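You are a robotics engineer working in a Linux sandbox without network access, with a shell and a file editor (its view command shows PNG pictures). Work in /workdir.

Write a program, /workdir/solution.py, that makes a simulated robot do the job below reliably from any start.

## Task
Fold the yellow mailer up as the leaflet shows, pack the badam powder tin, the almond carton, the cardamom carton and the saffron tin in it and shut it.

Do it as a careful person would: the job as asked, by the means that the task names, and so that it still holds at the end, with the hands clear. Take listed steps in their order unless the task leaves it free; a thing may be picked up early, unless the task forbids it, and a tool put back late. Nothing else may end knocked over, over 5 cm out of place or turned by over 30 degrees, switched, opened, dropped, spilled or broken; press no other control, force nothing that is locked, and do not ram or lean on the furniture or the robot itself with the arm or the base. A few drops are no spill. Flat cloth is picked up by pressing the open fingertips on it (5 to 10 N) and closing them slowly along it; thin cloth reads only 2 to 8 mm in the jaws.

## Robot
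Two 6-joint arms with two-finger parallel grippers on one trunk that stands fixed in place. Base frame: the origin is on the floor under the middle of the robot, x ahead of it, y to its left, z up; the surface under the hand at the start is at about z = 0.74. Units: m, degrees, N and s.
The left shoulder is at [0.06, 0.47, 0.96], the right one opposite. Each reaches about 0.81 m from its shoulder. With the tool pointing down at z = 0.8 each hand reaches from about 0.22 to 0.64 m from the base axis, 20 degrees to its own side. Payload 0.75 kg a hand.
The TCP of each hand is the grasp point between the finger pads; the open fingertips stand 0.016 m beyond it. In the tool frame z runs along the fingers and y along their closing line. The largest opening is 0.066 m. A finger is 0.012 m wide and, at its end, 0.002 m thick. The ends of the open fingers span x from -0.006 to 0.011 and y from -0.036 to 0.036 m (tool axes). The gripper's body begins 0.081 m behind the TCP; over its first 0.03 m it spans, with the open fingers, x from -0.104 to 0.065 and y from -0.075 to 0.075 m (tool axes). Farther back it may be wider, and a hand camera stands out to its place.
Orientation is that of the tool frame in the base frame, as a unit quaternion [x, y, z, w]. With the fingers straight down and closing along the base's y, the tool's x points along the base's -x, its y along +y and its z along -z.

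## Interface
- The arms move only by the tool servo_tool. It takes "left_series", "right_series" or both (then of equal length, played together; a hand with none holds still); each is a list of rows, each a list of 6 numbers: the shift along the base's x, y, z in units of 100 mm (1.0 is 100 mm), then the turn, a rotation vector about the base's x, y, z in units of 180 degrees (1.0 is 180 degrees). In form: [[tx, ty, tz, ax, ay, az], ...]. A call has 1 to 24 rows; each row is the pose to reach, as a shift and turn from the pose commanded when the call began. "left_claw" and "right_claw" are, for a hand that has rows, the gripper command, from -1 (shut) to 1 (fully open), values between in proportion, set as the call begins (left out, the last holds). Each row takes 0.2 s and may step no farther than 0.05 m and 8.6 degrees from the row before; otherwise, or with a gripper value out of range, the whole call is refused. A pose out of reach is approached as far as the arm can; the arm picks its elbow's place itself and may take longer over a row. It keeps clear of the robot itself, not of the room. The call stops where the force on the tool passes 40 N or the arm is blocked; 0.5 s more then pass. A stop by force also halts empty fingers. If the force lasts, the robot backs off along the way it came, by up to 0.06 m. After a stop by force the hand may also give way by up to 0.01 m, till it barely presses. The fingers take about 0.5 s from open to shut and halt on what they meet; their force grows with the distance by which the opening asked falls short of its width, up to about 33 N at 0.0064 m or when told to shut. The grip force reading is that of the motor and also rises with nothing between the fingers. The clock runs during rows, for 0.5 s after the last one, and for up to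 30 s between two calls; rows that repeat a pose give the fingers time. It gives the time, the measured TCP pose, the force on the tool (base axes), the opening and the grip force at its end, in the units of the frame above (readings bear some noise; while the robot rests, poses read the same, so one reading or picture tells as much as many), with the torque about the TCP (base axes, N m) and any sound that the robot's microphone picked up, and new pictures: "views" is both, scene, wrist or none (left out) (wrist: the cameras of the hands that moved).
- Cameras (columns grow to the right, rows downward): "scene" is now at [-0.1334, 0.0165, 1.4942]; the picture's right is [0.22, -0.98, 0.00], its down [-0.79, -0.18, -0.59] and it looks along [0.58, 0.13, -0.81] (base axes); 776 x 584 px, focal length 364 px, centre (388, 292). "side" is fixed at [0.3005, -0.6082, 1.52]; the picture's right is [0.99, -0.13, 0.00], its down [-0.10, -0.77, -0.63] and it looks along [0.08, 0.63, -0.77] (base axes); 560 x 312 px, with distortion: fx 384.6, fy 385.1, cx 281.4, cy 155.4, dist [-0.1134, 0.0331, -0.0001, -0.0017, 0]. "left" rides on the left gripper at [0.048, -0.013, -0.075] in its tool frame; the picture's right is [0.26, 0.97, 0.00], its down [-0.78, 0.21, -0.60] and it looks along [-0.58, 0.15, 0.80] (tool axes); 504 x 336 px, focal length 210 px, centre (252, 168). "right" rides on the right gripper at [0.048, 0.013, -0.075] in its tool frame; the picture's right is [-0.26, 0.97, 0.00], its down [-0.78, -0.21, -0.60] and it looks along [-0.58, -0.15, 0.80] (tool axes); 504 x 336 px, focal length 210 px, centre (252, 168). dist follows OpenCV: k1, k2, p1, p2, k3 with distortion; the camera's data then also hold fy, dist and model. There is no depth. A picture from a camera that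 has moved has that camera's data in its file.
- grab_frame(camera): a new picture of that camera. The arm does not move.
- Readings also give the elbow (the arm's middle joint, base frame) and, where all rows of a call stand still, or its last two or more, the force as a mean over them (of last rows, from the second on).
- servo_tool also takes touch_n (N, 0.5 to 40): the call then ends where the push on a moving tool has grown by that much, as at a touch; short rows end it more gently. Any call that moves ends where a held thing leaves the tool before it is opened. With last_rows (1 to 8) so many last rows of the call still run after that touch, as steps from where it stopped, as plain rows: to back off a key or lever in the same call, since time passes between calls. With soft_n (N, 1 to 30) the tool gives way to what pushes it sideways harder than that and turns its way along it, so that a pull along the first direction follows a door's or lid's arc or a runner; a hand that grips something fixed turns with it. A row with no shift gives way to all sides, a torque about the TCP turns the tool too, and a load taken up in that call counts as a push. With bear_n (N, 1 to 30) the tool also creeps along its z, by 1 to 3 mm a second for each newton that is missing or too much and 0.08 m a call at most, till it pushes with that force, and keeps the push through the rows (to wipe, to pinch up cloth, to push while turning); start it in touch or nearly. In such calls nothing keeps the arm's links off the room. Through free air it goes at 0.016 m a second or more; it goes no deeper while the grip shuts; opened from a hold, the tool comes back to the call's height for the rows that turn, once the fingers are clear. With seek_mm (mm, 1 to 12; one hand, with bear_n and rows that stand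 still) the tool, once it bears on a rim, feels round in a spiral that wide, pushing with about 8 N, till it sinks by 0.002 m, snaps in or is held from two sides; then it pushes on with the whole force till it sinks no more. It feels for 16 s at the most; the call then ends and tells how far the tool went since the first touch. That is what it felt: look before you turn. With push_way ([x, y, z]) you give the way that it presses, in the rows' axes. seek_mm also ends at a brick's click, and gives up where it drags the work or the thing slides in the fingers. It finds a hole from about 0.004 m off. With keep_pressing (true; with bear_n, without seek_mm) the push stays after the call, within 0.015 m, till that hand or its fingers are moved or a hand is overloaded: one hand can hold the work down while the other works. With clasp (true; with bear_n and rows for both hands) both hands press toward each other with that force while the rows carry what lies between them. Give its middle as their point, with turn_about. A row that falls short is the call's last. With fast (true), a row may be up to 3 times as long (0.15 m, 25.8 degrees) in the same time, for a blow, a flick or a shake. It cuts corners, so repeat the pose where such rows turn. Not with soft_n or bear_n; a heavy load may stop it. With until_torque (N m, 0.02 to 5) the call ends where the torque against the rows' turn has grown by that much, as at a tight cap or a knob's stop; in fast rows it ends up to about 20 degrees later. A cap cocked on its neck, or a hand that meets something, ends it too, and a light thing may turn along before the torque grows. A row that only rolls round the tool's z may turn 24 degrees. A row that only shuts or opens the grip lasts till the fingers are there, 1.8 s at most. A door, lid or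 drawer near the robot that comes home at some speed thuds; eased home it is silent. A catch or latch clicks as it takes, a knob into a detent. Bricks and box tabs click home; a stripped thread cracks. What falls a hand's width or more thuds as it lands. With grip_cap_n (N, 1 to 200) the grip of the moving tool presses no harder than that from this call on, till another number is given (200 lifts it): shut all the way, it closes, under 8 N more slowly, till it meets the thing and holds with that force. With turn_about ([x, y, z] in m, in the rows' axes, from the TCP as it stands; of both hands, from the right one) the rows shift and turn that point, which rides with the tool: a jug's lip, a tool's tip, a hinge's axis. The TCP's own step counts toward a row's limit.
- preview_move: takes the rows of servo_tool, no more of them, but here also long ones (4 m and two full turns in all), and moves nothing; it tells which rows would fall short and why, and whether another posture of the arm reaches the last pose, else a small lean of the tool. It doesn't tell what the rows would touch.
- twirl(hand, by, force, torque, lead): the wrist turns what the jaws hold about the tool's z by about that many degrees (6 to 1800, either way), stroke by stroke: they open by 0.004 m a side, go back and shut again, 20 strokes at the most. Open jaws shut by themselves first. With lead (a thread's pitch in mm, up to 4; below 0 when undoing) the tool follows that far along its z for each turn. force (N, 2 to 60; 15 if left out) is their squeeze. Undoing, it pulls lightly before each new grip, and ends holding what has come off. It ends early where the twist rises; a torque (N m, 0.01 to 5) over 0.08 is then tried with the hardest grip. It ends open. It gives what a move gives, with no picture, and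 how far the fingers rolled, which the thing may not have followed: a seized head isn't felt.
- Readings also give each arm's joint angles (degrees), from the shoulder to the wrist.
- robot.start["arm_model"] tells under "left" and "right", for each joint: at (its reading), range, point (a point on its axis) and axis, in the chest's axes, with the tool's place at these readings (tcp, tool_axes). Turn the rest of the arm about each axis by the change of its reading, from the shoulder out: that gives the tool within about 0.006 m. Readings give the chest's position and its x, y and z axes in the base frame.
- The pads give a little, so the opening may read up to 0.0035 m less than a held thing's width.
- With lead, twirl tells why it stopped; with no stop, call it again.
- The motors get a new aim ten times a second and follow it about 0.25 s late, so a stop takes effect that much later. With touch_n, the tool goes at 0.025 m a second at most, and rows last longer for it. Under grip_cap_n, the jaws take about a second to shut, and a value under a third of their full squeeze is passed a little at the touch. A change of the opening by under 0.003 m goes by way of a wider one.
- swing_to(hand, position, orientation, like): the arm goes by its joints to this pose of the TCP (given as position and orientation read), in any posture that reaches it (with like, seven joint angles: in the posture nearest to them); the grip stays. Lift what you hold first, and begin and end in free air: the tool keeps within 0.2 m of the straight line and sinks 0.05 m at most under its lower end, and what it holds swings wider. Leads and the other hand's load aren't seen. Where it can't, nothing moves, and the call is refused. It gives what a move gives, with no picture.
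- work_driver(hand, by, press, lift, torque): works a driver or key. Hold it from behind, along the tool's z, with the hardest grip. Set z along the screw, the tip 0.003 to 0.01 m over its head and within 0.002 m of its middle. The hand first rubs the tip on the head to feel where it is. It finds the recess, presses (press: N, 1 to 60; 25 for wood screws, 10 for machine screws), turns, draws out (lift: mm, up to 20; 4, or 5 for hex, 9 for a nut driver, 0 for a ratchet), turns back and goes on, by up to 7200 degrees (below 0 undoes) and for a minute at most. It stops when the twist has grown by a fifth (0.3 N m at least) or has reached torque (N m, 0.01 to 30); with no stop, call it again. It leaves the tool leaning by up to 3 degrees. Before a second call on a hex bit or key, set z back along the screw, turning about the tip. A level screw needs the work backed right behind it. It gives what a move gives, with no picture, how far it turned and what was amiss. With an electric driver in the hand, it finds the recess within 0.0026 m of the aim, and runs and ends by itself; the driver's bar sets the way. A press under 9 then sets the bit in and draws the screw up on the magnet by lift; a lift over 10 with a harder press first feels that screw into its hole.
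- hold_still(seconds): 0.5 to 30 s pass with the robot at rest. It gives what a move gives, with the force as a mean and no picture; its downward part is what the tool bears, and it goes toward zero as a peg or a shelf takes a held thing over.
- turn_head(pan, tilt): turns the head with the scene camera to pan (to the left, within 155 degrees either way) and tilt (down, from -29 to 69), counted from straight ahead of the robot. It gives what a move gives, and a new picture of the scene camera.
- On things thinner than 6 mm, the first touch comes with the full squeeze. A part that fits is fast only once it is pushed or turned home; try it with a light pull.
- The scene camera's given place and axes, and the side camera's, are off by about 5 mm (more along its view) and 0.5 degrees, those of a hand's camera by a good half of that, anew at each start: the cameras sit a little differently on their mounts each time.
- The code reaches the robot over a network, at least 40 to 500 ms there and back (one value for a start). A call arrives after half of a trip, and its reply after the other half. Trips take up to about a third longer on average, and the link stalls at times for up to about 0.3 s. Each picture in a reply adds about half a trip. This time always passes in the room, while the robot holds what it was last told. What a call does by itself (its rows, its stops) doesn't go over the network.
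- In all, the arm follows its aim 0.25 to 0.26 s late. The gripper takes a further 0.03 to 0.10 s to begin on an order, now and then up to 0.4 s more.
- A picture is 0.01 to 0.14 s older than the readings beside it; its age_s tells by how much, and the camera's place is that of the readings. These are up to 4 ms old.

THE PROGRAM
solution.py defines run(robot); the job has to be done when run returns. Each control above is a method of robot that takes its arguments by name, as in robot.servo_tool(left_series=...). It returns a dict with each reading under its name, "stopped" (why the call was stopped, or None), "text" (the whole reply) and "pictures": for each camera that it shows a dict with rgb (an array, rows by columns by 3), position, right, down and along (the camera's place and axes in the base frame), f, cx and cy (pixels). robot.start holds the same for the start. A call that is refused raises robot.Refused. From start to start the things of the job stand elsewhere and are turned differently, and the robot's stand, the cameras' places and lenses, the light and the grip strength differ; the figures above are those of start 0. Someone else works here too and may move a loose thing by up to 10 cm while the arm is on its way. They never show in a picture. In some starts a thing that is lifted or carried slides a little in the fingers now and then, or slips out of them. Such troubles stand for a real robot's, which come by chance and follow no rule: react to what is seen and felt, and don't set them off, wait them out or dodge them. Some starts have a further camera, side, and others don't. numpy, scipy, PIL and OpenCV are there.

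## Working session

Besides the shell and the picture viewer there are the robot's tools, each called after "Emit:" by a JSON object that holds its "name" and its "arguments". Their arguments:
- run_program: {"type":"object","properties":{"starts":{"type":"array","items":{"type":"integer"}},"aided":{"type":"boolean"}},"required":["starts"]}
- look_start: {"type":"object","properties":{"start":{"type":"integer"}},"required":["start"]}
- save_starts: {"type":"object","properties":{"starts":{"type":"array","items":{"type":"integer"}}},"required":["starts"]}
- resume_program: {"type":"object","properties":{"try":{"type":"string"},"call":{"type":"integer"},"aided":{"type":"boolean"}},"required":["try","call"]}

Start 0 reads:
clock: 0.0
left_position: [0.3773, 0.1805, 1.0045]
left_orientation: [0.001, 1.0, 0.004, -0.005]
left_wrist_force: [0.5, 0.6, 1.3]
left_moment: [0.05, -0.01, 0.01]
left_gripper_width: 0.0659
left_gripper_force: 0.1
left_joint angles: [42.4, 14.7, 0.0, 81.2, 0.0, 84.9, 42.3]
left_elbow: [0.16, 0.3822, 1.2357]
right_position: [0.2673, -0.1116, 1.0747]
right_orientation: [-0.001, 1.0, -0.004, -0.003]
right_wrist_force: [0.3, 0.2, -0.7]
right_moment: [0.0, -0.01, -0.01]
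right_gripper_width: 0.0658
right_gripper_force: 0.0
right_joint angles: [59.9, 11.5, 0.0, 72.3, 0.1, 96.8, 59.8]
right_elbow: [0.1206, -0.3665, 1.2407]
chest position: [-0.0001, -0.0001, 0.96]
chest axes: [[1.0, 0.0, 0.0], [0.0, 1.0, 0.0], [0.0, 0.0, 1.0]]
head pan, tilt: [12.7, 53.8]
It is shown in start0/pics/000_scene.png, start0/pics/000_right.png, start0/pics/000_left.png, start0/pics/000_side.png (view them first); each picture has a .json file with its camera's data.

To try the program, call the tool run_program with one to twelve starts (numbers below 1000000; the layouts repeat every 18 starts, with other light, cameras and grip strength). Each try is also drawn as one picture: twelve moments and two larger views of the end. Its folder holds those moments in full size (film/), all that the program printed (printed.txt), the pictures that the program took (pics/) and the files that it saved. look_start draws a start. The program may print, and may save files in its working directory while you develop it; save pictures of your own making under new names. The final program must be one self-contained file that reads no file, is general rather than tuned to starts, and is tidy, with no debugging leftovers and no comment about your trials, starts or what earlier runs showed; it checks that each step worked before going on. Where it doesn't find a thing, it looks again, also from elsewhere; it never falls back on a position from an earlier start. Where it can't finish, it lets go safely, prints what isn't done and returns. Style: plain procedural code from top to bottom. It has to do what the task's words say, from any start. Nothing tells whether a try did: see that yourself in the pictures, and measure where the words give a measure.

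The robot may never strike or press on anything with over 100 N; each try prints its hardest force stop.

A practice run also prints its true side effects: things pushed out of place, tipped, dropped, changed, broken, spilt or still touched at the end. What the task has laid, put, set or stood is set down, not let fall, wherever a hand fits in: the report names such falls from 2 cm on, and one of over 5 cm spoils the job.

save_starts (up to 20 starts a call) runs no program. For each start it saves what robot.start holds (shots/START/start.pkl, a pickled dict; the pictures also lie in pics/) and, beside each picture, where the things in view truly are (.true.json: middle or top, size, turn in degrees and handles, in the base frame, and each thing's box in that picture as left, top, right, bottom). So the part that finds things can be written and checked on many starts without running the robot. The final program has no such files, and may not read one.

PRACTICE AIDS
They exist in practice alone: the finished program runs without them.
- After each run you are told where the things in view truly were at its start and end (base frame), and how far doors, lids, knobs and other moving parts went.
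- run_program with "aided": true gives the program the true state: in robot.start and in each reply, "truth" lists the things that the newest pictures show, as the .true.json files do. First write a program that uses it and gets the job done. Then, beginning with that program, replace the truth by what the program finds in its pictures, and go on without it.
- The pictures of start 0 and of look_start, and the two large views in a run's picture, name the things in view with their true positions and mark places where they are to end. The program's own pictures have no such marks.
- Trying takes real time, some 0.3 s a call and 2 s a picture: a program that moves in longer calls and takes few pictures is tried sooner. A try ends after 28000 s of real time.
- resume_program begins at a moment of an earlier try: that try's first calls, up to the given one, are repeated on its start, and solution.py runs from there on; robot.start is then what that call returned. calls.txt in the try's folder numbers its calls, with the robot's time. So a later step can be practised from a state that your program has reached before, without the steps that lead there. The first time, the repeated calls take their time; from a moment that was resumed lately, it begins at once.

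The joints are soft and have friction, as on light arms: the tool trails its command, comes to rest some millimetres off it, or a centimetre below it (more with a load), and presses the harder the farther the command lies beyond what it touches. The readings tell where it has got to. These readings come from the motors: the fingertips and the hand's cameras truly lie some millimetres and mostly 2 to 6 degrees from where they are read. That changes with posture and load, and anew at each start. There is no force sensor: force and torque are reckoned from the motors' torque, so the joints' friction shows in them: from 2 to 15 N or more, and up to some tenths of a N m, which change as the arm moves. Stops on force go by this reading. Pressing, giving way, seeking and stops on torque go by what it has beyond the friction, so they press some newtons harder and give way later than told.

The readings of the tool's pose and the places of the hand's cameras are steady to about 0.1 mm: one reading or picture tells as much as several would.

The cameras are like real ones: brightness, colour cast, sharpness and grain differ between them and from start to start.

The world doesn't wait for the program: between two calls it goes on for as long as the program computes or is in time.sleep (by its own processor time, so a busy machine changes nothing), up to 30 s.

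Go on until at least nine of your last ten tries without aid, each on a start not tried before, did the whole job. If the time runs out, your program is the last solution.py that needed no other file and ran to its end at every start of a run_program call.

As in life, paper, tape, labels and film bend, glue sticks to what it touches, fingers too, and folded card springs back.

```bash
cd /workdir; ls -laR . | head -60; cat start0/pics/*.json; nproc; free -g
```

```text
.:
total 16
drwxr-xr-x  4 agent agent 4096 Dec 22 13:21 .
drwxr-xr-x 22 root  root  4096 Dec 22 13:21 ..
drwxr-xr-x  2 agent agent 4096 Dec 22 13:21 pics
drwxr-xr-x  3 agent agent 4096 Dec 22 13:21 start0

./pics:
total 8
drwxr-xr-x 2 agent agent 4096 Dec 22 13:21 .
drwxr-xr-x 4 agent agent 4096 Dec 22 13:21 ..

./start0:
total 12
drwxr-xr-x 3 agent agent 4096 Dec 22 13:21 .
drwxr-xr-x 4 agent agent 4096 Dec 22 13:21 ..
drwxr-xr-x 2 agent agent 4096 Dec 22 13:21 pics

./start0/pics:
total 1236
drwxr-xr-x 2 agent agent   4096 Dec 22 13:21 .
drwxr-xr-x 3 agent agent   4096 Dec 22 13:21 ..
-rw-r--r-- 1 agent agent    197 Jan  1  1970 000_left.json
-rw-r--r-- 1 agent agent 217859 Jan  1  1970 000_left.png
-rw-r--r-- 1 agent agent    200 Jan  1  1970 000_right.json
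-rw-r--r-- 1 agent agent 229475 Jan  1  1970 000_right.png
-rw-r--r-- 1 agent agent    196 Jan  1  1970 000_scene.json
-rw-r--r-- 1 agent agent 542776 Jan  1  1970 000_scene.png
-rw-r--r-- 1 agent agent    277 Jan  1  1970 000_side.json
-rw-r--r-- 1 agent agent 239793 Jan  1  1970 000_side.png
{"position": [0.3296, 0.1672, 1.0789], "right": [-0.2541, 0.9671, 0.0122], "down": [0.7819, 0.198, 0.5911], "along": [0.5692, 0.1597, -0.8066], "f": 210.0, "cx": 252.0, "cy": 168.0, "age_s": 0.042}{"position": [0.2197, -0.0978, 1.1489], "right": [0.255, 0.9668, -0.0086], "down": [0.7793, -0.2002, 0.5937], "along": [0.5724, -0.1582, -0.8046], "f": 210.0, "cx": 252.0, "cy": 168.0, "age_s": 0.039}{"position": [-0.1334, 0.0165, 1.4942], "right": [0.2193, -0.9757, 0.0], "down": [-0.7877, -0.177, -0.59], "along": [0.5757, 0.1294, -0.8074], "f": 363.6, "cx": 388.0, "cy": 292.0, "age_s": 0.044}{"position": [0.3005, -0.6082, 1.52], "right": [0.9911, -0.1334, 0.0], "down": [-0.1034, -0.7679, -0.6321], "along": [0.0844, 0.6265, -0.7749], "f": 384.6, "cx": 281.4, "cy": 155.4, "fy": 385.1, "dist": [-0.1134, 0.0331, -0.0001, -0.0017, 0], "model": "radial", "age_s": 0.045}2
               total        used        free      shared  buff/cache   available
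Mem:               3           0           3           0           0           3
Swap:              0           0           0
```

View /workdir/start0/pics/000_scene.png

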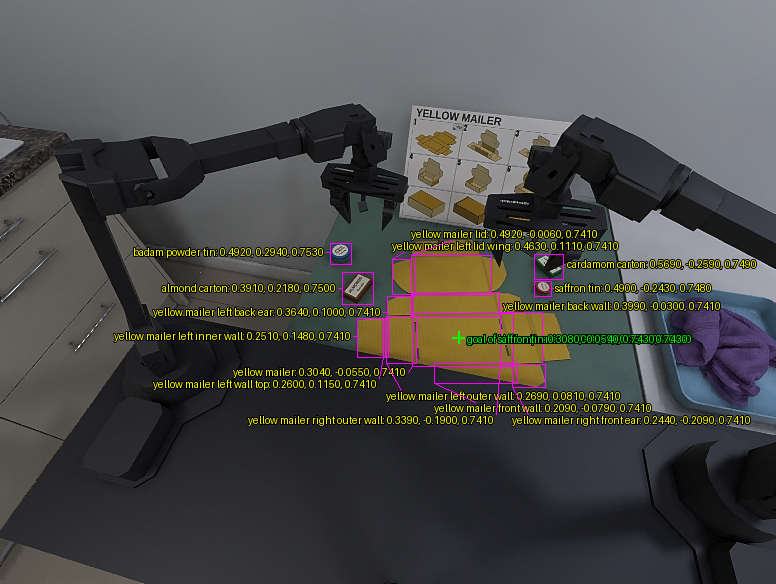

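View /workdir/start0/pics/000_right.png

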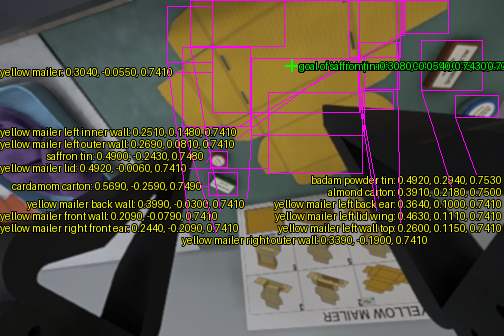

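View /workdir/start0/pics/000_left.png

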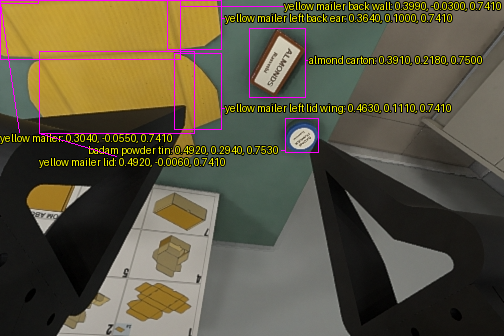

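View /workdir/start0/pics/000_side.png

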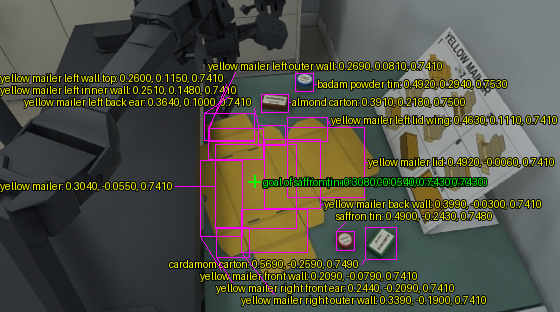

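Emit:
{"name": "save_starts", "arguments": {"starts": [0,1,2,3,4,5,6,7,8,9,10,11,12,13,14,15,16,17]}}

```text
shots/0: start.pkl, pics/000_scene.true.json, pics/000_right.true.json, pics/000_left.true.json, pics/000_side.true.json
shots/1: start.pkl, pics/000_scene.true.json, pics/000_right.true.json, pics/000_left.true.json, pics/000_side.true.json
shots/2: start.pkl, pics/000_scene.true.json, pics/000_right.true.json, pics/000_left.true.json, pics/000_side.true.json
shots/3: start.pkl, pics/000_scene.true.json, pics/000_right.true.json, pics/000_left.true.json, pics/000_side.true.json
shots/4: start.pkl, pics/000_scene.true.json, pics/000_right.true.json, pics/000_left.true.json, pics/000_side.true.json
shots/5: start.pkl, pics/000_scene.true.json, pics/000_right.true.json, pics/000_left.true.json, pics/000_side.true.json
shots/6: start.pkl, pics/000_scene.true.json, pics/000_right.true.json, pics/000_left.true.json, pics/000_side.true.json
shots/7: start.pkl, pics/000_scene.true.json, pics/000_right.true.json, pics/000_left.true.json, pics/000_side.true.json
shots/8: start.pkl, pics/000_scene.true.json, pics/000_right.true.json, pics/000_left.true.json, pics/000_side.true.json
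shots/9: start.pkl, pics/000_scene.true.json, pics/000_right.true.json, pics/000_left.true.json, pics/000_side.true.json
shots/10: start.pkl, pics/000_scene.true.json, pics/000_right.true.json, pics/000_left.true.json, pics/000_side.true.json
shots/11: start.pkl, pics/000_scene.true.json, pics/000_right.true.json, pics/000_left.true.json, pics/000_side.true.json
shots/12: start.pkl, pics/000_scene.true.json, pics/000_right.true.json, pics/000_left.true.json, pics/000_side.true.json
shots/13: start.pkl, pics/000_scene.true.json, pics/000_right.true.json, pics/000_left.true.json, pics/000_side.true.json
shots/14: start.pkl, pics/000_scene.true.json, pics/000_right.true.json, pics/000_left.true.json, pics/000_side.true.json
shots/15: start.pkl, pics/000_scene.true.json, pics/000_right.true.json, pics/000_left.true.json, pics/000_side.true.json
shots/16: start.pkl, pics/000_scene.true.json, pics/000_right.true.json, pics/000_left.true.json, pics/000_side.true.json
shots/17: start.pkl, pics/000_scene.true.json, pics/000_right.true.json, pics/000_left.true.json, pics/000_side.true.json
```

```bash
cd /workdir; ls shots/0 shots/0/pics; cat shots/0/pics/000_scene.true.json; python3 -c "
import pickle
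s=pickle.load(open('shots/0/start.pkl','rb'))
for k,v in s.items():
    if k!='pictures': print(k,':',v)
print({k:list(v.keys()) for k,v in s['pictures'].items()})
"; python3 --version; pip list 2>/dev/null
```

```text
shots/0:
pics
start.pkl

shots/0/pics:
000_left.json
000_left.png
000_left.true.json
000_right.json
000_right.png
000_right.true.json
000_scene.json
000_scene.png
000_scene.true.json
000_side.json
000_side.png
000_side.true.json
{"time_s": 0.0, "things": [{"name": "yellow mailer", "centre": [0.304, -0.055, 0.741], "size": [0.216, 0.133, 0.003], "yaw": -75.0, "tilt": 0, "foot_top_z": [0.74, 0.743], "box": [412, 313, 513, 366]}, {"name": "badam powder tin", "centre": [0.492, 0.294, 0.753], "size": [0.056, 0.056, 0.026], "yaw": -32.0, "tilt": 0, "foot_top_z": [0.74, 0.766], "box": [330, 243, 351, 264]}, {"name": "yellow mailer inside", "top": [0.308, -0.054, 0.743], "size": [0.172, 0.106], "yaw": -75.0}, {"name": "almond carton", "centre": [0.391, 0.218, 0.75], "size": [0.075, 0.046, 0.02], "yaw": -17.0, "tilt": 0, "foot_top_z": [0.74, 0.76], "box": [342, 272, 373, 304]}, {"name": "cardamom carton", "centre": [0.569, -0.259, 0.749], "size": [0.062, 0.04, 0.018], "yaw": -138.0, "tilt": 0, "foot_top_z": [0.74, 0.758], "box": [534, 254, 563, 279]}, {"name": "saffron tin", "centre": [0.49, -0.243, 0.748], "size": [0.038, 0.038, 0.017], "yaw": 14.0, "tilt": 0, "foot_top_z": [0.74, 0.757], "box": [534, 281, 551, 296]}, {"name": "yellow mailer left back ear", "centre": [0.364, 0.1, 0.741], "handles": [[0.354, 0.123, 0.741]], "moves": "turns", "axis": [0.97, 0.25, 0.0], "pivot": [0.373, 0.072, 0.741], "now": 0.0, "shut_open": [90.0, 0.0], "box": [387, 296, 413, 316]}, {"name": "yellow mailer left lid wing", "centre": [0.463, 0.111, 0.741], "handles": [[0.472, 0.137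, 0.741]], "moves": "turns", "axis": [0.97, 0.25, 0.0], "pivot": [0.466, 0.088, 0.741], "now": 0.0, "shut_open": [90.0, 0.0], "box": [392, 259, 415, 294]}, {"name": "yellow mailer left inner wall", "centre": [0.251, 0.148, 0.741], "handles": [[0.246, 0.17, 0.741]], "moves": "turns", "axis": [0.97, 0.25, 0.0], "pivot": [0.259, 0.118, 0.741], "now": 0.0, "shut_open": [90.0, 0.0], "box": [357, 318, 385, 357]}, {"name": "yellow mailer left wall top", "centre": [0.26, 0.115, 0.741], "moves": "turns", "axis": [0.97, 0.25, 0.0], "pivot": [0.261, 0.111, 0.741], "now": 0.0, "shut_open": [90.0, 0.0], "box": [383, 318, 388, 357]}, {"name": "yellow mailer left outer wall", "centre": [0.269, 0.081, 0.741], "moves": "turns", "axis": [0.97, 0.25, 0.0], "pivot": [0.277, 0.05, 0.741], "now": 0.0, "shut_open": [90.0, 0.0], "box": [386, 316, 416, 363]}, {"name": "yellow mailer back wall", "centre": [0.399, -0.03, 0.741], "moves": "turns", "axis": [0.25, -0.97, 0.0], "pivot": [0.368, -0.038, 0.741], "now": -0.0, "shut_open": [90.0, 0.0], "box": [411, 292, 499, 316]}, {"name": "yellow mailer front wall", "centre": [0.209, -0.079, 0.741], "moves": "turns", "axis": [-0.25, 0.97, 0.0], "pivot": [0.24, -0.071, 0.741], "now": 0.0, "shut_open": [90.0, 0.0], "box": [434, 363, 517, 383]}, {"name": "yellow mailer lid", "centre": [0.492, -0.006, 0.741], "moves": "turns", "axis": [0.25, -0.97, 0.0], "pivot": [0.429, -0.022, 0.741], "now": -0.0, "shut_open": [90.0, 0.0], "box": [411, 255, 491, 295]}, {"name": "yellow mailer right front ear", "centre": [0.244, -0.209, 0.741], "handles": [[0.254, -0.232, 0.741]], "moves": "turns", "axis": [-0.97, -0.25, 0.0], "pivot": [0.235, -0.181, 0.741], "now": -0.0, "shut_open": [90.0, 0.0], "box": [512, 364, 545, 387]}, {"name": "yellow mailer right outer wall", "centre":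 [0.339, -0.19, 0.741], "moves": "turns", "axis": [-0.97, -0.25, 0.0], "pivot": [0.331, -0.159, 0.741], "now": 0.0, "shut_open": [90.0, 0.0], "box": [500, 312, 542, 364]}]}stopped : None
text : clock: 0.0
left_position: [0.3773, 0.1805, 1.0045]
left_orientation: [0.001, 1.0, 0.004, -0.005]
left_wrist_force: [0.5, 0.6, 1.3]
left_moment: [0.05, -0.01, 0.01]
left_gripper_width: 0.0659
left_gripper_force: 0.1
left_joint angles: [42.4, 14.7, 0.0, 81.2, 0.0, 84.9, 42.3]
left_elbow: [0.16, 0.3822, 1.2357]
right_position: [0.2673, -0.1116, 1.0747]
right_orientation: [-0.001, 1.0, -0.004, -0.003]
right_wrist_force: [0.3, 0.2, -0.7]
right_moment: [0.0, -0.01, -0.01]
right_gripper_width: 0.0658
right_gripper_force: 0.0
right_joint angles: [59.9, 11.5, 0.0, 72.3, 0.1, 96.8, 59.8]
right_elbow: [0.1206, -0.3665, 1.2407]
chest position: [-0.0001, -0.0001, 0.96]
chest axes: [[1.0, 0.0, 0.0], [0.0, 1.0, 0.0], [0.0, 0.0, 1.0]]
head pan, tilt: [12.7, 53.8]
clock : 0.0
left_position : [0.3773, 0.1805, 1.0045]
left_orientation : [0.001, 1.0, 0.004, -0.005]
left_wrist_force : [0.5, 0.6, 1.3]
left_moment : [0.05, -0.01, 0.01]
left_gripper_width : 0.0659
left_gripper_force : 0.1
left_joint angles : [42.4, 14.7, 0.0, 81.2, 0.0, 84.9, 42.3]
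left_elbow : [0.16, 0.3822, 1.2357]
right_position : [0.2673, -0.1116, 1.0747]
right_orientation : [-0.001, 1.0, -0.004, -0.003]
right_wrist_force : [0.3, 0.2, -0.7]
right_moment : [0.0, -0.01, -0.01]
right_gripper_width : 0.0658
right_gripper_force : 0.0
right_joint angles : [59.9, 11.5, 0.0, 72.3, 0.1, 96.8, 59.8]
right_elbow : [0.1206, -0.3665, 1.2407]
chest position : [-0.0001, -0.0001, 0.96]
chest axes : [[1.0, 0.0, 0.0], [0.0, 1.0, 0.0], [0.0, 0.0, 1.0]]
head pan, tilt : [12.7, 53.8]
arm_model : {'left': {'at': [42.37, 14.71, 0.0, 81.16, 0.04, 84.91, 42.25], 'range': [[-175.0, 175.0], [-104.0, 70.0], [0.0, 0.0], [2.0, 178.0], [-175.0, 175.0], [-105.0, 126.0], [-175.0, 175.0]], 'point': [[0.06, 0.47, -0.048], [0.06, 0.47, 0.0], [0.06, 0.47, 0.0], [0.1588, 0.3798, 0.275], [0.3058, 0.2458, 0.2546], [0.3793, 0.1787, 0.2444], [0.3782, 0.1796, 0.1396]], 'axis': [[0.0, 0.0, -1.0], [0.6739, 0.7388, 0.0], [0.0, 0.0, 0.0], [0.6739, 0.7388, 0.0], [-0.7349, 0.6704, 0.1023], [0.6739, 0.7388, -0.0007], [0.0105, -0.0086, 0.9999]], 'slides': [False, False, False, False, False, False, False], 'tcp': [0.3773, 0.1804, 0.0446], 'tool_axes': [[-1.0, 0.0012, 0.0097], [0.0012, 1.0, 0.0086], [-0.0097, 0.0086, -0.9999]]}, 'right': {'at': [59.93, 11.47, 0.0, 72.34, 0.06, 96.81, 59.82], 'range': [[-175.0, 175.0], [-104.0, 70.0], [0.0, 0.0], [2.0, 178.0], [-175.0, 175.0], [-105.0, 126.0], [-175.0, 175.0]], 'point': [[0.06, -0.47, -0.0481], [0.06, -0.47, 0.0], [0.06, -0.47, 0.0], [0.1191, -0.3679, 0.2822], [0.2188, -0.1958, 0.3037], [0.2686, -0.1097, 0.3145], [0.2679, -0.1107, 0.2098]], 'axis': [[0.0, 0.0, 1.0], [-0.8654, 0.5011, 0.0], [0.0, 0.0, 0.0], [-0.8654, 0.5011, 0.0], [0.4981, 0.8604, 0.1078], [-0.8655, 0.5009, 0.0011], [-0.0064, -0.0089, -0.9999]], 'slides': [False, False, False, False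, False, False, False], 'tcp': [0.2674, -0.1115, 0.1148], 'tool_axes': [[-1.0, -0.0012, 0.0056], [-0.0012, 1.0, -0.0089], [-0.0056, -0.0089, -0.9999]]}}
{'scene': ['position', 'right', 'down', 'along', 'f', 'cx', 'cy', 'age_s', 'rgb'], 'right': ['position', 'right', 'down', 'along', 'f', 'cx', 'cy', 'age_s', 'rgb'], 'left': ['position', 'right', 'down', 'along', 'f', 'cx', 'cy', 'age_s', 'rgb'], 'side': ['position', 'right', 'down', 'along', 'f', 'cx', 'cy', 'fy', 'dist', 'model', 'age_s', 'rgb']}
Python 3.13.15
```

View /workdir/shots/0/pics/000_scene.png

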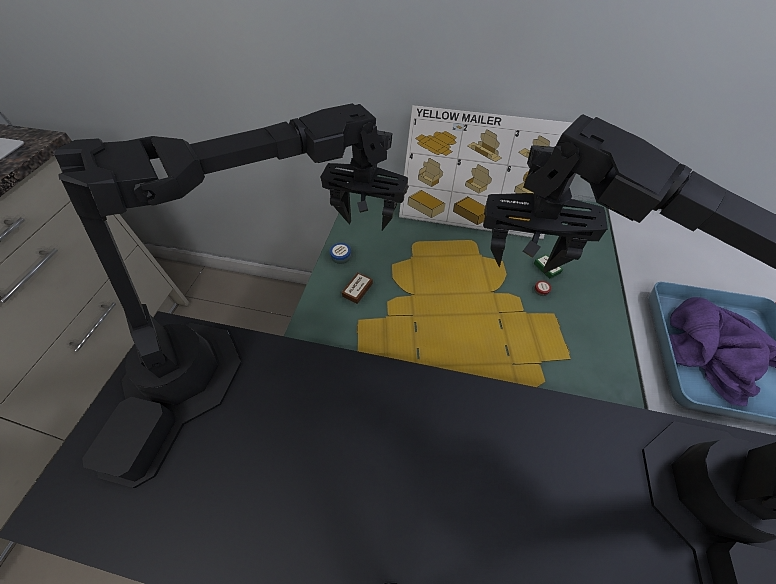

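```bash
cd /workdir; mkdir -p work; cat > work/sheet.py <<'E'
import json,pickle,numpy as np
from PIL import Image
ims=[]
for s in range(18):
    ims.append(Image.open(f'shots/{s}/pics/000_scene.png').resize((517,389)))
for k in range(2):
    W=Image.new('RGB',(517*3,389*3))
    for i in range(9): W.paste(ims[k*9+i],((i%3)*517,(i//3)*389))
    W.save(f'work/sheet{k}.png')
for s in range(18):
    T={}
    for c in ['scene','left','right','side']:
        try:
            for t in json.load(open(f'shots/{s}/pics/000_{c}.true.json'))['things']: T[t['name']]=t
        except Exception as e: print('no',c)
    st=pickle.load(open(f'shots/{s}/start.pkl','rb'))
    print(s,st['head pan, tilt'],st['chest position'],st['left_position'],st['right_position'],st['pictures']['scene']['position'],st['pictures']['scene']['f'],st['pictures']['left']['f'],st['pictures']['side']['position'])
    for n,t in T.items():
        if 'moves' not in t: print('   ',n,t.get('centre',t.get('top')),t.get('size'),t.get('yaw'))
E
python3 work/sheet.py; python3 -c "
import scipy,cv2,numpy;print(scipy.__version__,cv2.__version__,numpy.__version__)
import matplotlib"; python3 -c "import mujoco"; which gcc g++
```

```text
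0 [12.7, 53.8] [-0.0001, -0.0001, 0.96] [0.3773, 0.1805, 1.0045] [0.2673, -0.1116, 1.0747] [-0.1334  0.0165  1.4942] 363.6 210.0 [ 0.3005 -0.6082  1.52  ]
    yellow mailer [0.304, -0.055, 0.741] [0.216, 0.133, 0.003] -75.0
    badam powder tin [0.492, 0.294, 0.753] [0.056, 0.056, 0.026] -32.0
    yellow mailer inside [0.308, -0.054, 0.743] [0.172, 0.106] -75.0
    almond carton [0.391, 0.218, 0.75] [0.075, 0.046, 0.02] -17.0
    cardamom carton [0.569, -0.259, 0.749] [0.062, 0.04, 0.018] -138.0
    saffron tin [0.49, -0.243, 0.748] [0.038, 0.038, 0.017] 14.0
1 [7.3, 48.4] [0.0001, -0.0001, 0.96] [0.3787, 0.1773, 0.9903] [0.3166, -0.1592, 1.0335] [-0.1268  0.0103  1.5017] 302.2 210.0 [ 0.5557 -0.6168  1.5453]
    yellow mailer [0.33, -0.029, 0.741] [0.216, 0.133, 0.003] -90.0
    badam powder tin [0.447, 0.238, 0.753] [0.056, 0.056, 0.026] -17.0
    yellow mailer inside [0.334, -0.029, 0.743] [0.172, 0.106] -90.0
    almond carton [0.295, 0.334, 0.75] [0.075, 0.046, 0.02] -36.0
    cardamom carton [0.445, -0.321, 0.749] [0.062, 0.04, 0.018] 63.0
    saffron tin [0.508, -0.227, 0.748] [0.038, 0.038, 0.017] -90.0
2 [-5.4, 55.8] [-0.0001, -0.0001, 0.96] [0.316, 0.1607, 1.0615] [0.3267, -0.1361, 1.003] [-0.134  -0.0068  1.4917] 328.7 210.0 [0.0588 0.7129 1.3202]
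    yellow mailer [0.313, 0.024, 0.741] [0.216, 0.133, 0.003] -116.0
    badam powder tin [0.323, 0.341, 0.753] [0.056, 0.056, 0.026] 56.0
    yellow mailer inside [0.316, 0.023, 0.743] [0.172, 0.106] -116.0
    almond carton [0.505, 0.246, 0.75] [0.075, 0.046, 0.02] -76.0
    cardamom carton [0.485, -0.278, 0.749] [0.062, 0.04, 0.018] -93.0
    saffron tin [0.407, -0.273, 0.748] [0.038, 0.038, 0.017] -165.0
3 [-12.3, 54.0] [-0.0, -0.0001, 0.96] [0.3555, 0.2214, 1.0611] [0.2697, -0.1071, 1.0735] [-0.1335 -0.016   1.494 ] 307.7 210.0 [0.1109 0.6854 1.3641]
    yellow mailer [0.315, 0.049, 0.741] [0.216, 0.133, 0.003] -108.0
    badam powder tin [0.235, 0.298, 0.753] [0.056, 0.056, 0.026] 162.0
    yellow mailer inside [0.319, 0.048, 0.743] [0.172, 0.106] -108.0
    almond carton [0.549, 0.252, 0.75] [0.075, 0.046, 0.02] 108.0
    cardamom carton [0.603, -0.176, 0.749] [0.062, 0.04, 0.018] -177.0
    saffron tin [0.359, -0.282, 0.748] [0.038, 0.038, 0.017] 137.0
4 [10.1, 63.7] [-0.0001, 0.0002, 0.9601] [0.3777, 0.1801, 0.9705] [0.3376, -0.106, 0.9969] [-0.1441  0.0112  1.4822] 360.3 210.0 [-0.1113 -0.8966  2.2295]
    yellow mailer [0.303, 0.01, 0.741] [0.216, 0.133, 0.003] -88.0
    badam powder tin [0.39, 0.343, 0.753] [0.056, 0.056, 0.026] -43.0
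    yellow mailer inside [0.307, 0.011, 0.743] [0.172, 0.106] -88.0
    almond carton [0.543, 0.243, 0.75] [0.075, 0.046, 0.02] 58.0
    cardamom carton [0.411, -0.322, 0.749] [0.062, 0.04, 0.018] 91.0
    saffron tin [0.254, -0.285, 0.748] [0.038, 0.038, 0.017] 116.0
5 [-14.7, 59.3] [0.0, 0.0001, 0.96] [0.3469, 0.0714, 1.0411] [0.4119, -0.255, 1.0267] [-0.14   -0.0176  1.4874] 375.8 210.0 [-0.019  -1.0534  1.5046]
    yellow mailer [0.323, -0.087, 0.741] [0.216, 0.133, 0.003] -120.0
    badam powder tin [0.318, 0.184, 0.753] [0.056, 0.056, 0.026] -34.0
    yellow mailer inside [0.326, -0.089, 0.743] [0.172, 0.106] -120.0
    almond carton [0.527, 0.165, 0.75] [0.075, 0.046, 0.02] 106.0
    cardamom carton [0.382, -0.393, 0.749] [0.062, 0.04, 0.018] 106.0
    saffron tin [0.623, -0.295, 0.748] [0.038, 0.038, 0.017] 113.0
6 [-7.0, 50.7] [0.0001, 0.0, 0.9601] [0.2779, 0.0812, 1.0539] [0.3212, -0.1493, 1.0212] [-0.1289 -0.0096  1.4985] 388.8 210.0 [0.2681 0.5569 1.5463]
    yellow mailer [0.31, -0.021, 0.741] [0.216, 0.133, 0.003] -79.0
    badam powder tin [0.255, 0.283, 0.753] [0.056, 0.056, 0.026] -114.0
    yellow mailer inside [0.314, -0.02, 0.743] [0.172, 0.106] -79.0
    almond carton [0.404, 0.254, 0.75] [0.075, 0.046, 0.02] -47.0
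    cardamom carton [0.474, -0.193, 0.749] [0.062, 0.04, 0.018] -117.0
    saffron tin [0.357, -0.337, 0.748] [0.038, 0.038, 0.017] -53.0
7 [2.9, 54.4] [0.0, -0.0001, 0.96] [0.3924, 0.1441, 0.9724] [0.3692, -0.1964, 1.0163] [-0.1324  0.0038  1.4935] 357.9 210.0 [-0.4143 -0.8518  2.1301]
    yellow mailer [0.313, -0.042, 0.741] [0.216, 0.133, 0.003] -104.0
    badam powder tin [0.368, 0.327, 0.753] [0.056, 0.056, 0.026] 16.0
    yellow mailer inside [0.317, -0.043, 0.743] [0.172, 0.106] -104.0
    almond carton [0.535, 0.247, 0.75] [0.075, 0.046, 0.02] -34.0
    cardamom carton [0.494, -0.319, 0.749] [0.062, 0.04, 0.018] -54.0
    saffron tin [0.28, -0.326, 0.748] [0.038, 0.038, 0.017] 71.0
8 [12.0, 48.1] [-0.0, -0.0001, 0.9598] [0.3639, 0.2059, 0.9846] [0.3273, -0.135, 1.042] [-0.1277  0.0168  1.5021] 334.3 210.0 [ 0.1301 -0.7449  1.4093]
    yellow mailer [0.35, 0.03, 0.741] [0.216, 0.133, 0.003] -64.0
    badam powder tin [0.306, 0.319, 0.753] [0.056, 0.056, 0.026] -25.0
    yellow mailer inside [0.353, 0.032, 0.743] [0.172, 0.106] -64.0
    almond carton [0.435, 0.316, 0.75] [0.075, 0.046, 0.02] -34.0
    cardamom carton [0.294, -0.233, 0.749] [0.062, 0.04, 0.018] 90.0
    saffron tin [0.635, -0.344, 0.748] [0.038, 0.038, 0.017] -105.0
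9 [5.4, 47.2] [-0.0001, 0.0, 0.9601] [0.3514, 0.0428, 0.9828] [0.3495, -0.2294, 1.0346] [-0.1254  0.0078  1.5033] 336.0 210.0 [ 0.1178 -0.5203  1.6339]
    yellow mailer [0.303, -0.085, 0.741] [0.216, 0.133, 0.003] -73.0
    badam powder tin [0.275, 0.242, 0.753] [0.056, 0.056, 0.026] 80.0
    yellow mailer inside [0.307, -0.084, 0.743] [0.172, 0.106] -73.0
    almond carton [0.499, 0.194, 0.75] [0.075, 0.046, 0.02] 113.0
    cardamom carton [0.509, -0.418, 0.749] [0.062, 0.04, 0.018] 3.0
    saffron tin [0.336, -0.393, 0.748] [0.038, 0.038, 0.017] -109.0
10 [5.8, 49.8] [-0.0, 0.0, 0.9601] [0.2838, 0.0609, 1.0707] [0.3517, -0.2897, 1.0263] [-0.1279  0.008   1.4996] 331.7 210.0 [ 0.1228 -0.7353  1.3788]
    yellow mailer [0.301, -0.082, 0.741] [0.216, 0.133, 0.003] -97.0
    badam powder tin [0.623, 0.135, 0.753] [0.056, 0.056, 0.026] 163.0
    yellow mailer inside [0.305, -0.082, 0.743] [0.172, 0.106] -97.0
    almond carton [0.458, 0.22, 0.75] [0.075, 0.046, 0.02] -21.0
    cardamom carton [0.579, -0.295, 0.749] [0.062, 0.04, 0.018] 50.0
    saffron tin [0.421, -0.409, 0.748] [0.038, 0.038, 0.017] 83.0
11 [1.5, 55.7] [0.0, -0.0, 0.9601] [0.279, 0.08, 1.0674] [0.4176, -0.29, 1.0392] [-0.1336  0.0019  1.4918] 338.1 210.0 [-0.3703 -0.9494  2.0295]
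    yellow mailer [0.315, -0.056, 0.741] [0.216, 0.133, 0.003] -74.0
    badam powder tin [0.356, 0.249, 0.753] [0.056, 0.056, 0.026] -62.0
    yellow mailer inside [0.319, -0.054, 0.743] [0.172, 0.106] -74.0
    almond carton [0.504, 0.233, 0.75] [0.075, 0.046, 0.02] 94.0
    cardamom carton [0.509, -0.289, 0.749] [0.062, 0.04, 0.018] -153.0
    saffron tin [0.37, -0.375, 0.748] [0.038, 0.038, 0.017] 129.0
12 [-8.8, 55.3] [-0.0, 0.0002, 0.96] [0.3688, 0.1973, 1.0397] [0.3253, -0.1394, 0.9938] [-0.1341 -0.0113  1.4923] 309.3 210.0 [0.0745 0.7478 1.3461]
    yellow mailer [0.319, 0.048, 0.741] [0.216, 0.133, 0.003] -99.0
    badam powder tin [0.33, 0.346, 0.753] [0.056, 0.056, 0.026] -143.0
    yellow mailer inside [0.323, 0.047, 0.743] [0.172, 0.106] -99.0
    almond carton [0.553, 0.246, 0.75] [0.075, 0.046, 0.02] 149.0
    cardamom carton [0.538, -0.277, 0.749] [0.062, 0.04, 0.018] 51.0
    saffron tin [0.346, -0.323, 0.748] [0.038, 0.038, 0.017] -17.0
13 [-4.5, 63.2] [0.0, -0.0003, 0.9601] [0.3779, 0.1783, 0.9705] [0.3796, -0.1765, 0.9943] [-0.1427 -0.005   1.4828] 308.7 210.0 [ 0.296  -0.7386  1.3207]
    yellow mailer [0.322, -0.011, 0.741] [0.216, 0.133, 0.003] -83.0
    badam powder tin [0.375, 0.282, 0.753] [0.056, 0.056, 0.026] 122.0
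    yellow mailer inside [0.326, -0.011, 0.743] [0.172, 0.106] -83.0
    almond carton [0.599, 0.227, 0.75] [0.075, 0.046, 0.02] 6.0
    cardamom carton [0.347, -0.328, 0.749] [0.062, 0.04, 0.018] 124.0
    saffron tin [0.517, -0.237, 0.748] [0.038, 0.038, 0.017] -144.0
14 [3.0, 56.7] [0.0001, -0.0, 0.96] [0.3327, 0.1204, 1.0362] [0.3952, -0.2062, 1.0079] [-0.133   0.0039  1.4876] 332.2 210.0 [ 0.1934 -0.4869  1.5968]
    yellow mailer [0.339, 0.005, 0.741] [0.216, 0.133, 0.003] -64.0
    badam powder tin [0.575, 0.305, 0.753] [0.056, 0.056, 0.026] -108.0
    yellow mailer inside [0.343, 0.007, 0.743] [0.172, 0.106] -64.0
    almond carton [0.371, 0.324, 0.75] [0.075, 0.046, 0.02] -172.0
    cardamom carton [0.521, -0.273, 0.749] [0.062, 0.04, 0.018] 70.0
    saffron tin [0.432, -0.308, 0.748] [0.038, 0.038, 0.017] -47.0
15 [-9.4, 62.4] [0.0001, 0.0001, 0.96] [0.388, 0.1557, 0.977] [0.3296, -0.1278, 1.0572] [-0.1423 -0.0107  1.4838] 307.0 210.0 [0.3374 0.6993 1.4354]
    yellow mailer [0.311, -0.006, 0.741] [0.216, 0.133, 0.003] -69.0
    badam powder tin [0.264, 0.335, 0.753] [0.056, 0.056, 0.026] 123.0
    yellow mailer inside [0.314, -0.005, 0.743] [0.172, 0.106] -69.0
    almond carton [0.445, 0.293, 0.75] [0.075, 0.046, 0.02] -65.0
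    cardamom carton [0.252, -0.267, 0.749] [0.062, 0.04, 0.018] 162.0
    saffron tin [0.508, -0.212, 0.748] [0.038, 0.038, 0.017] 41.0
16 [13.1, 59.6] [-0.0001, 0.0, 0.9601] [0.325, 0.1406, 1.0589] [0.4185, -0.2051, 0.9716] [-0.1399  0.0156  1.487 ] 329.1 210.0 [-0.146  -0.9431  2.198 ]
    yellow mailer [0.331, 0.026, 0.741] [0.216, 0.133, 0.003] -68.0
    badam powder tin [0.35, 0.29, 0.753] [0.056, 0.056, 0.026] 107.0
    yellow mailer inside [0.335, 0.028, 0.743] [0.172, 0.106] -68.0
    almond carton [0.537, 0.329, 0.75] [0.075, 0.046, 0.02] -40.0
    cardamom carton [0.512, -0.318, 0.749] [0.062, 0.04, 0.018] -51.0
    saffron tin [0.263, -0.301, 0.748] [0.038, 0.038, 0.017] 75.0
17 [-9.2, 52.4] [0.0002, 0.0001, 0.96] [0.3872, 0.1579, 0.9694] [0.3819, -0.1704, 0.981] [-0.1311 -0.0122  1.4962] 302.0 210.0 [0.1185 0.9284 1.7299]
    yellow mailer [0.321, -0.003, 0.741] [0.216, 0.133, 0.003] -98.0
    badam powder tin [0.38, 0.342, 0.753] [0.056, 0.056, 0.026] 95.0
    yellow mailer inside [0.325, -0.004, 0.743] [0.172, 0.106] -98.0
    almond carton [0.575, 0.343, 0.75] [0.075, 0.046, 0.02] 0.0
    cardamom carton [0.383, -0.333, 0.749] [0.062, 0.04, 0.018] 102.0
    saffron tin [0.276, -0.314, 0.748] [0.038, 0.038, 0.017] -88.0
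1.16.1 4.12.0 2.3.5Traceback (most recent call last):
  File "<string>", line 3, in <module>
    import matplotlib
ModuleNotFoundError: No module named 'matplotlib'
which: no gcc in (/usr/local/sbin:/usr/local/bin:/usr/sbin:/usr/bin:/sbin:/bin)
which: no g++ in (/usr/local/sbin:/usr/local/bin:/usr/sbin:/usr/bin:/sbin:/bin)
```

View /workdir/work/sheet0.png

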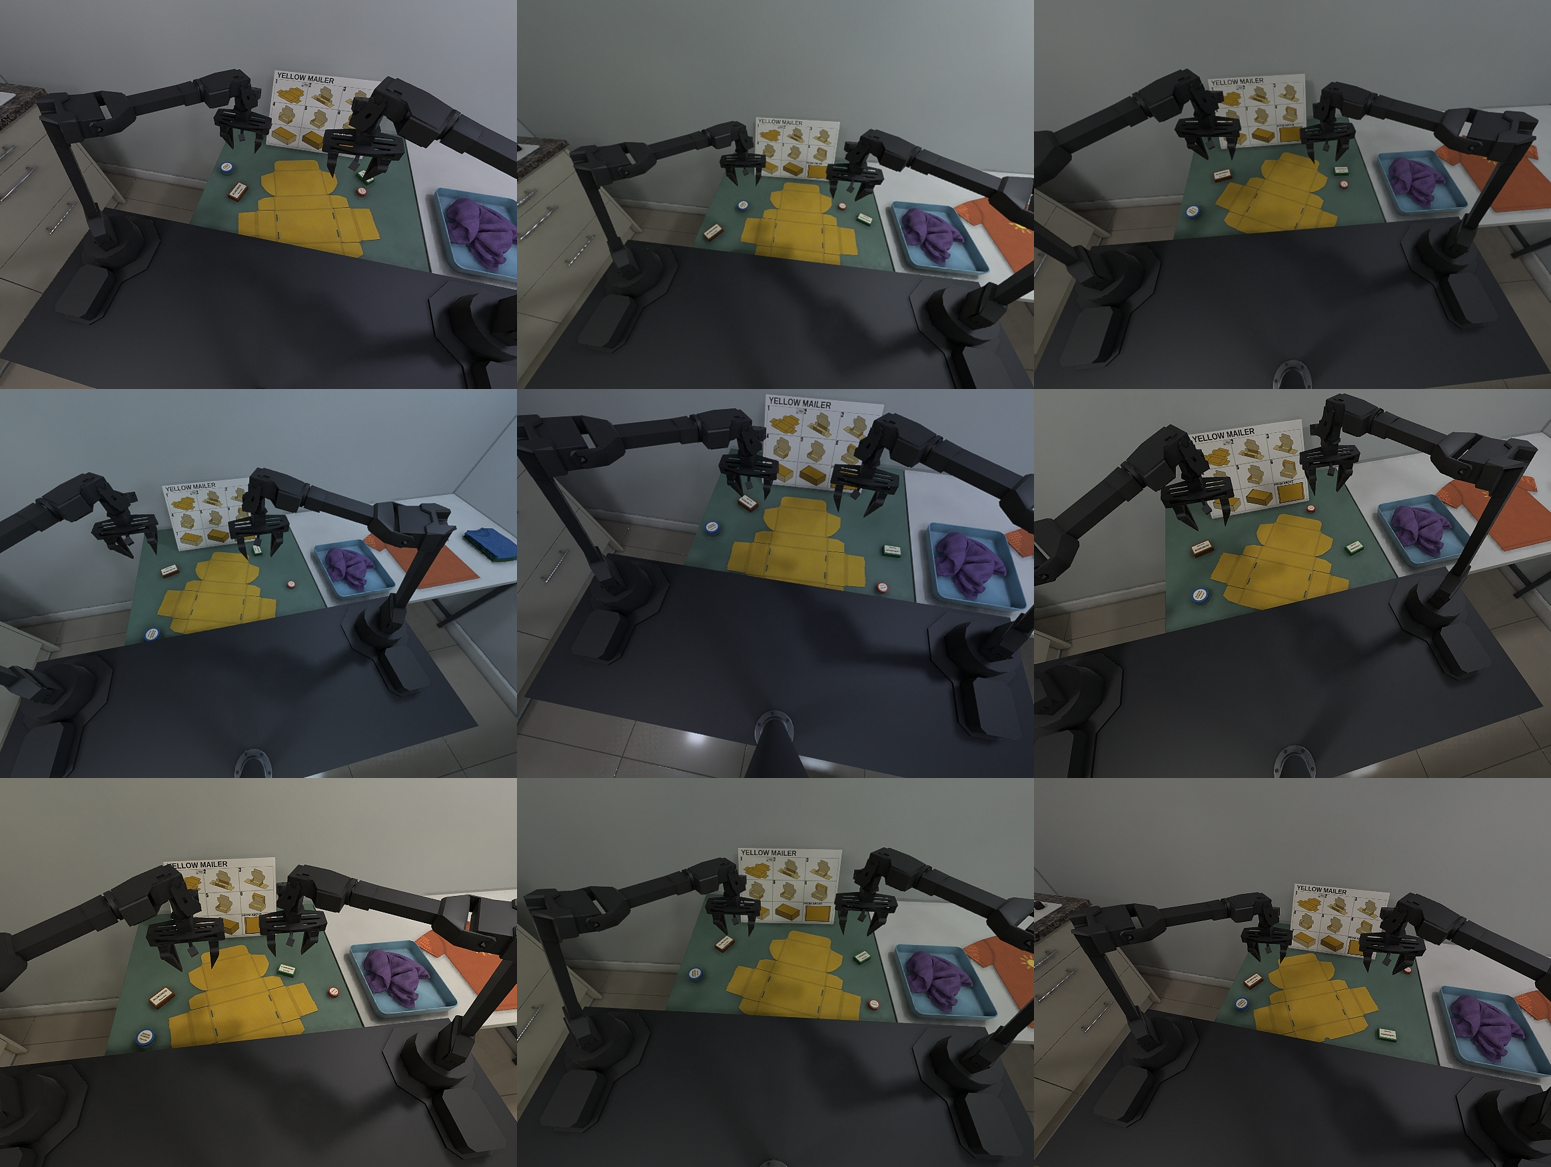

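```bash
cd /workdir; python3 -c "import mujoco; print(mujoco.__version__)"; python3 -c "
import importlib.metadata as m
print(sorted((d.metadata['Name'],d.version) for d in m.distributions()))"
python3 - <<'E'
import json
T={}
for s in [1,4]:
  for c in ['scene','left','right','side']:
    for t in json.load(open(f'shots/{s}/pics/000_{c}.true.json'))['things']: T.setdefault(t['name'],(s,t))
for n,(s,t) in T.items():
    t.pop('box',None);print(s,t)
E
```

```text
3.10.0
[('PyOpenGL', '3.1.10'), ('absl-py', '2.2.2'), ('etils', '1.12.0'), ('fsspec', '2024.12.0'), ('glfw', '2.10.0'), ('importlib_resources', '6.4.4'), ('mujoco', '3.10.0'), ('numpy', '2.3.5'), ('opencv-python-headless', '4.12.0.88'), ('pillow', '12.3.0'), ('scipy', '1.16.1'), ('typing_extensions', '4.15.0'), ('zipp', '3.21.0')]
1 {'name': 'yellow mailer', 'centre': [0.33, -0.029, 0.741], 'size': [0.216, 0.133, 0.003], 'yaw': -90.0, 'tilt': 0, 'foot_top_z': [0.74, 0.743]}
1 {'name': 'badam powder tin', 'centre': [0.447, 0.238, 0.753], 'size': [0.056, 0.056, 0.026], 'yaw': -17.0, 'tilt': 0, 'foot_top_z': [0.74, 0.766]}
1 {'name': 'yellow mailer inside', 'top': [0.334, -0.029, 0.743], 'size': [0.172, 0.106], 'yaw': -90.0}
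1 {'name': 'almond carton', 'centre': [0.295, 0.334, 0.75], 'size': [0.075, 0.046, 0.02], 'yaw': -36.0, 'tilt': 0, 'foot_top_z': [0.74, 0.76]}
1 {'name': 'cardamom carton', 'centre': [0.445, -0.321, 0.749], 'size': [0.062, 0.04, 0.018], 'yaw': 63.0, 'tilt': 0, 'foot_top_z': [0.74, 0.758]}
1 {'name': 'saffron tin', 'centre': [0.508, -0.227, 0.748], 'size': [0.038, 0.038, 0.017], 'yaw': -90.0, 'tilt': 0, 'foot_top_z': [0.74, 0.757]}
1 {'name': 'yellow mailer left inner wall', 'centre': [0.331, 0.18, 0.741], 'handles': [[0.331, 0.203, 0.741]], 'moves': 'turns', 'axis': [1.0, 0.0, 0.0], 'pivot': [0.331, 0.149, 0.741], 'now': 0.0, 'shut_open': [90.0, 0.0]}
1 {'name': 'yellow mailer left wall top', 'centre': [0.331, 0.146, 0.741], 'moves': 'turns', 'axis': [1.0, 0.0, 0.0], 'pivot': [0.331, 0.142, 0.741], 'now': 0.0, 'shut_open': [90.0, 0.0]}
1 {'name': 'yellow mailer left outer wall', 'centre': [0.331, 0.111, 0.741], 'moves': 'turns', 'axis': [1.0, 0.0, 0.0], 'pivot': [0.331, 0.079, 0.741], 'now': 0.0, 'shut_open': [90.0, 0.0]}
1 {'name': 'yellow mailer left back ear', 'centre': [0.428, 0.105, 0.741], 'handles': [[0.424, 0.13, 0.741]], 'moves': 'turns', 'axis': [1.0, 0.0, 0.0], 'pivot': [0.429, 0.075, 0.741], 'now': 0.0, 'shut_open': [90.0, 0.0]}
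1 {'name': 'yellow mailer right outer wall', 'centre': [0.33, -0.169, 0.741], 'moves': 'turns', 'axis': [-1.0, 0.0, 0.0], 'pivot': [0.33, -0.137, 0.741], 'now': 0.0, 'shut_open': [90.0, 0.0]}
1 {'name': 'yellow mailer right wall top', 'centre': [0.33, -0.204, 0.741], 'moves': 'turns', 'axis': [-1.0, 0.0, 0.0], 'pivot': [0.33, -0.2, 0.741], 'now': 0.0, 'shut_open': [90.0, 0.0]}
1 {'name': 'yellow mailer left front ear', 'centre': [0.234, 0.106, 0.741], 'handles': [[0.238, 0.131, 0.741]], 'moves': 'turns', 'axis': [1.0, 0.0, 0.0], 'pivot': [0.232, 0.076, 0.741], 'now': -0.0, 'shut_open': [90.0, 0.0]}
1 {'name': 'yellow mailer right front ear', 'centre': [0.233, -0.164, 0.741], 'handles': [[0.237, -0.188, 0.741]], 'moves': 'turns', 'axis': [-1.0, 0.0, 0.0], 'pivot': [0.231, -0.134, 0.741], 'now': -0.0, 'shut_open': [90.0, 0.0]}
1 {'name': 'yellow mailer left lid wing', 'centre': [0.527, 0.091, 0.741], 'handles': [[0.541, 0.113, 0.741]], 'moves': 'turns', 'axis': [1.0, 0.0, 0.0], 'pivot': [0.523, 0.067, 0.741], 'now': 0.0, 'shut_open': [90.0, 0.0]}
1 {'name': 'yellow mailer right inner wall', 'centre': [0.33, -0.238, 0.741], 'handles': [[0.33, -0.261, 0.741]], 'moves': 'turns', 'axis': [-1.0, 0.0, 0.0], 'pivot': [0.33, -0.207, 0.741], 'now': 0.0, 'shut_open': [90.0, 0.0]}
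4 {'name': 'yellow mailer right back ear', 'centre': [0.404, -0.121, 0.741], 'handles': [[0.401, -0.146, 0.741]], 'moves': 'turns', 'axis': [-1.0, -0.04, 0.0], 'pivot': [0.405, -0.091, 0.741], 'now': 0.0, 'shut_open': [90.0, 0.0]}
4 {'name': 'yellow mailer back wall', 'centre': [0.401, 0.014, 0.741], 'moves': 'turns', 'axis': [0.04, -1.0, 0.0], 'pivot': [0.369, 0.013, 0.741], 'now': -0.0, 'shut_open': [90.0, 0.0]}
```

Emit:
{"name": "look_start", "arguments": {"start": 1}}

```text
clock: 0.0
left_position: [0.3787, 0.1773, 0.9903]
left_orientation: [0.001, 1.0, 0.004, -0.004]
left_wrist_force: [0.5, -0.1, -0.5]
left_moment: [-0.02, -0.05, -0.01]
left_gripper_width: 0.0661
left_gripper_force: 0.1
left_joint angles: [42.6, 15.6, 0.0, 82.6, 0.0, 82.5, 42.4]
left_elbow: [0.1615, 0.3756, 1.2296]
right_position: [0.3166, -0.1592, 1.0335]
right_orientation: [-0.001, 1.0, -0.004, -0.004]
right_wrist_force: [-0.1, -0.6, -0.1]
right_moment: [0.03, -0.02, -0.02]
right_gripper_width: 0.0659
right_gripper_force: 0.0
right_joint angles: [50.5, 9.0, 0.0, 83.7, 0.0, 88.0, 50.3]
right_elbow: [0.127, -0.387, 1.2479]
chest position: [0.0001, -0.0001, 0.96]
chest axes: [[1.0, 0.0, 0.0], [0.0, 1.0, 0.0], [0.0, 0.0, 1.0]]
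head pan, tilt: [7.3, 48.4]
pictures: runs/002_start1/pics/000_scene.png, runs/002_start1/pics/000_right.png, runs/002_start1/pics/000_left.png, runs/002_start1/pics/000_side.png
```

```bash
cd /workdir; python3 - <<'E'
from PIL import Image
im=Image.open('shots/1/pics/000_scene.png').crop((330,160,510,400)).resize((900,1200),Image.LANCZOS)
im2=Image.open('shots/1/pics/000_side.png').resize((1120,624),Image.LANCZOS)
W=Image.new('RGB',(2020,1200));W.paste(im,(0,0));W.paste(im2,(900,0));W.save('work/a.png')
E
cat shots/1/pics/000_scene.json shots/1/pics/000_side.json
```

```text
{"position": [-0.1268, 0.0103, 1.5017], "right": [0.1276, -0.9918, 0.0], "down": [-0.7417, -0.0954, -0.664], "along": [0.6585, 0.0847, -0.7478], "f": 302.2, "cx": 388.0, "cy": 292.0, "age_s": 0.048}{"position": [0.5557, -0.6168, 1.5453], "right": [0.9655, 0.2603, 0.0], "down": [0.1956, -0.7257, -0.6597], "along": [-0.1717, 0.6369, -0.7516], "f": 281.7, "cx": 281.4, "cy": 155.4, "fy": 282.1, "dist": [-0.1134, 0.0331, -0.0001, -0.0017, 0], "model": "radial", "age_s": 0.099}
```

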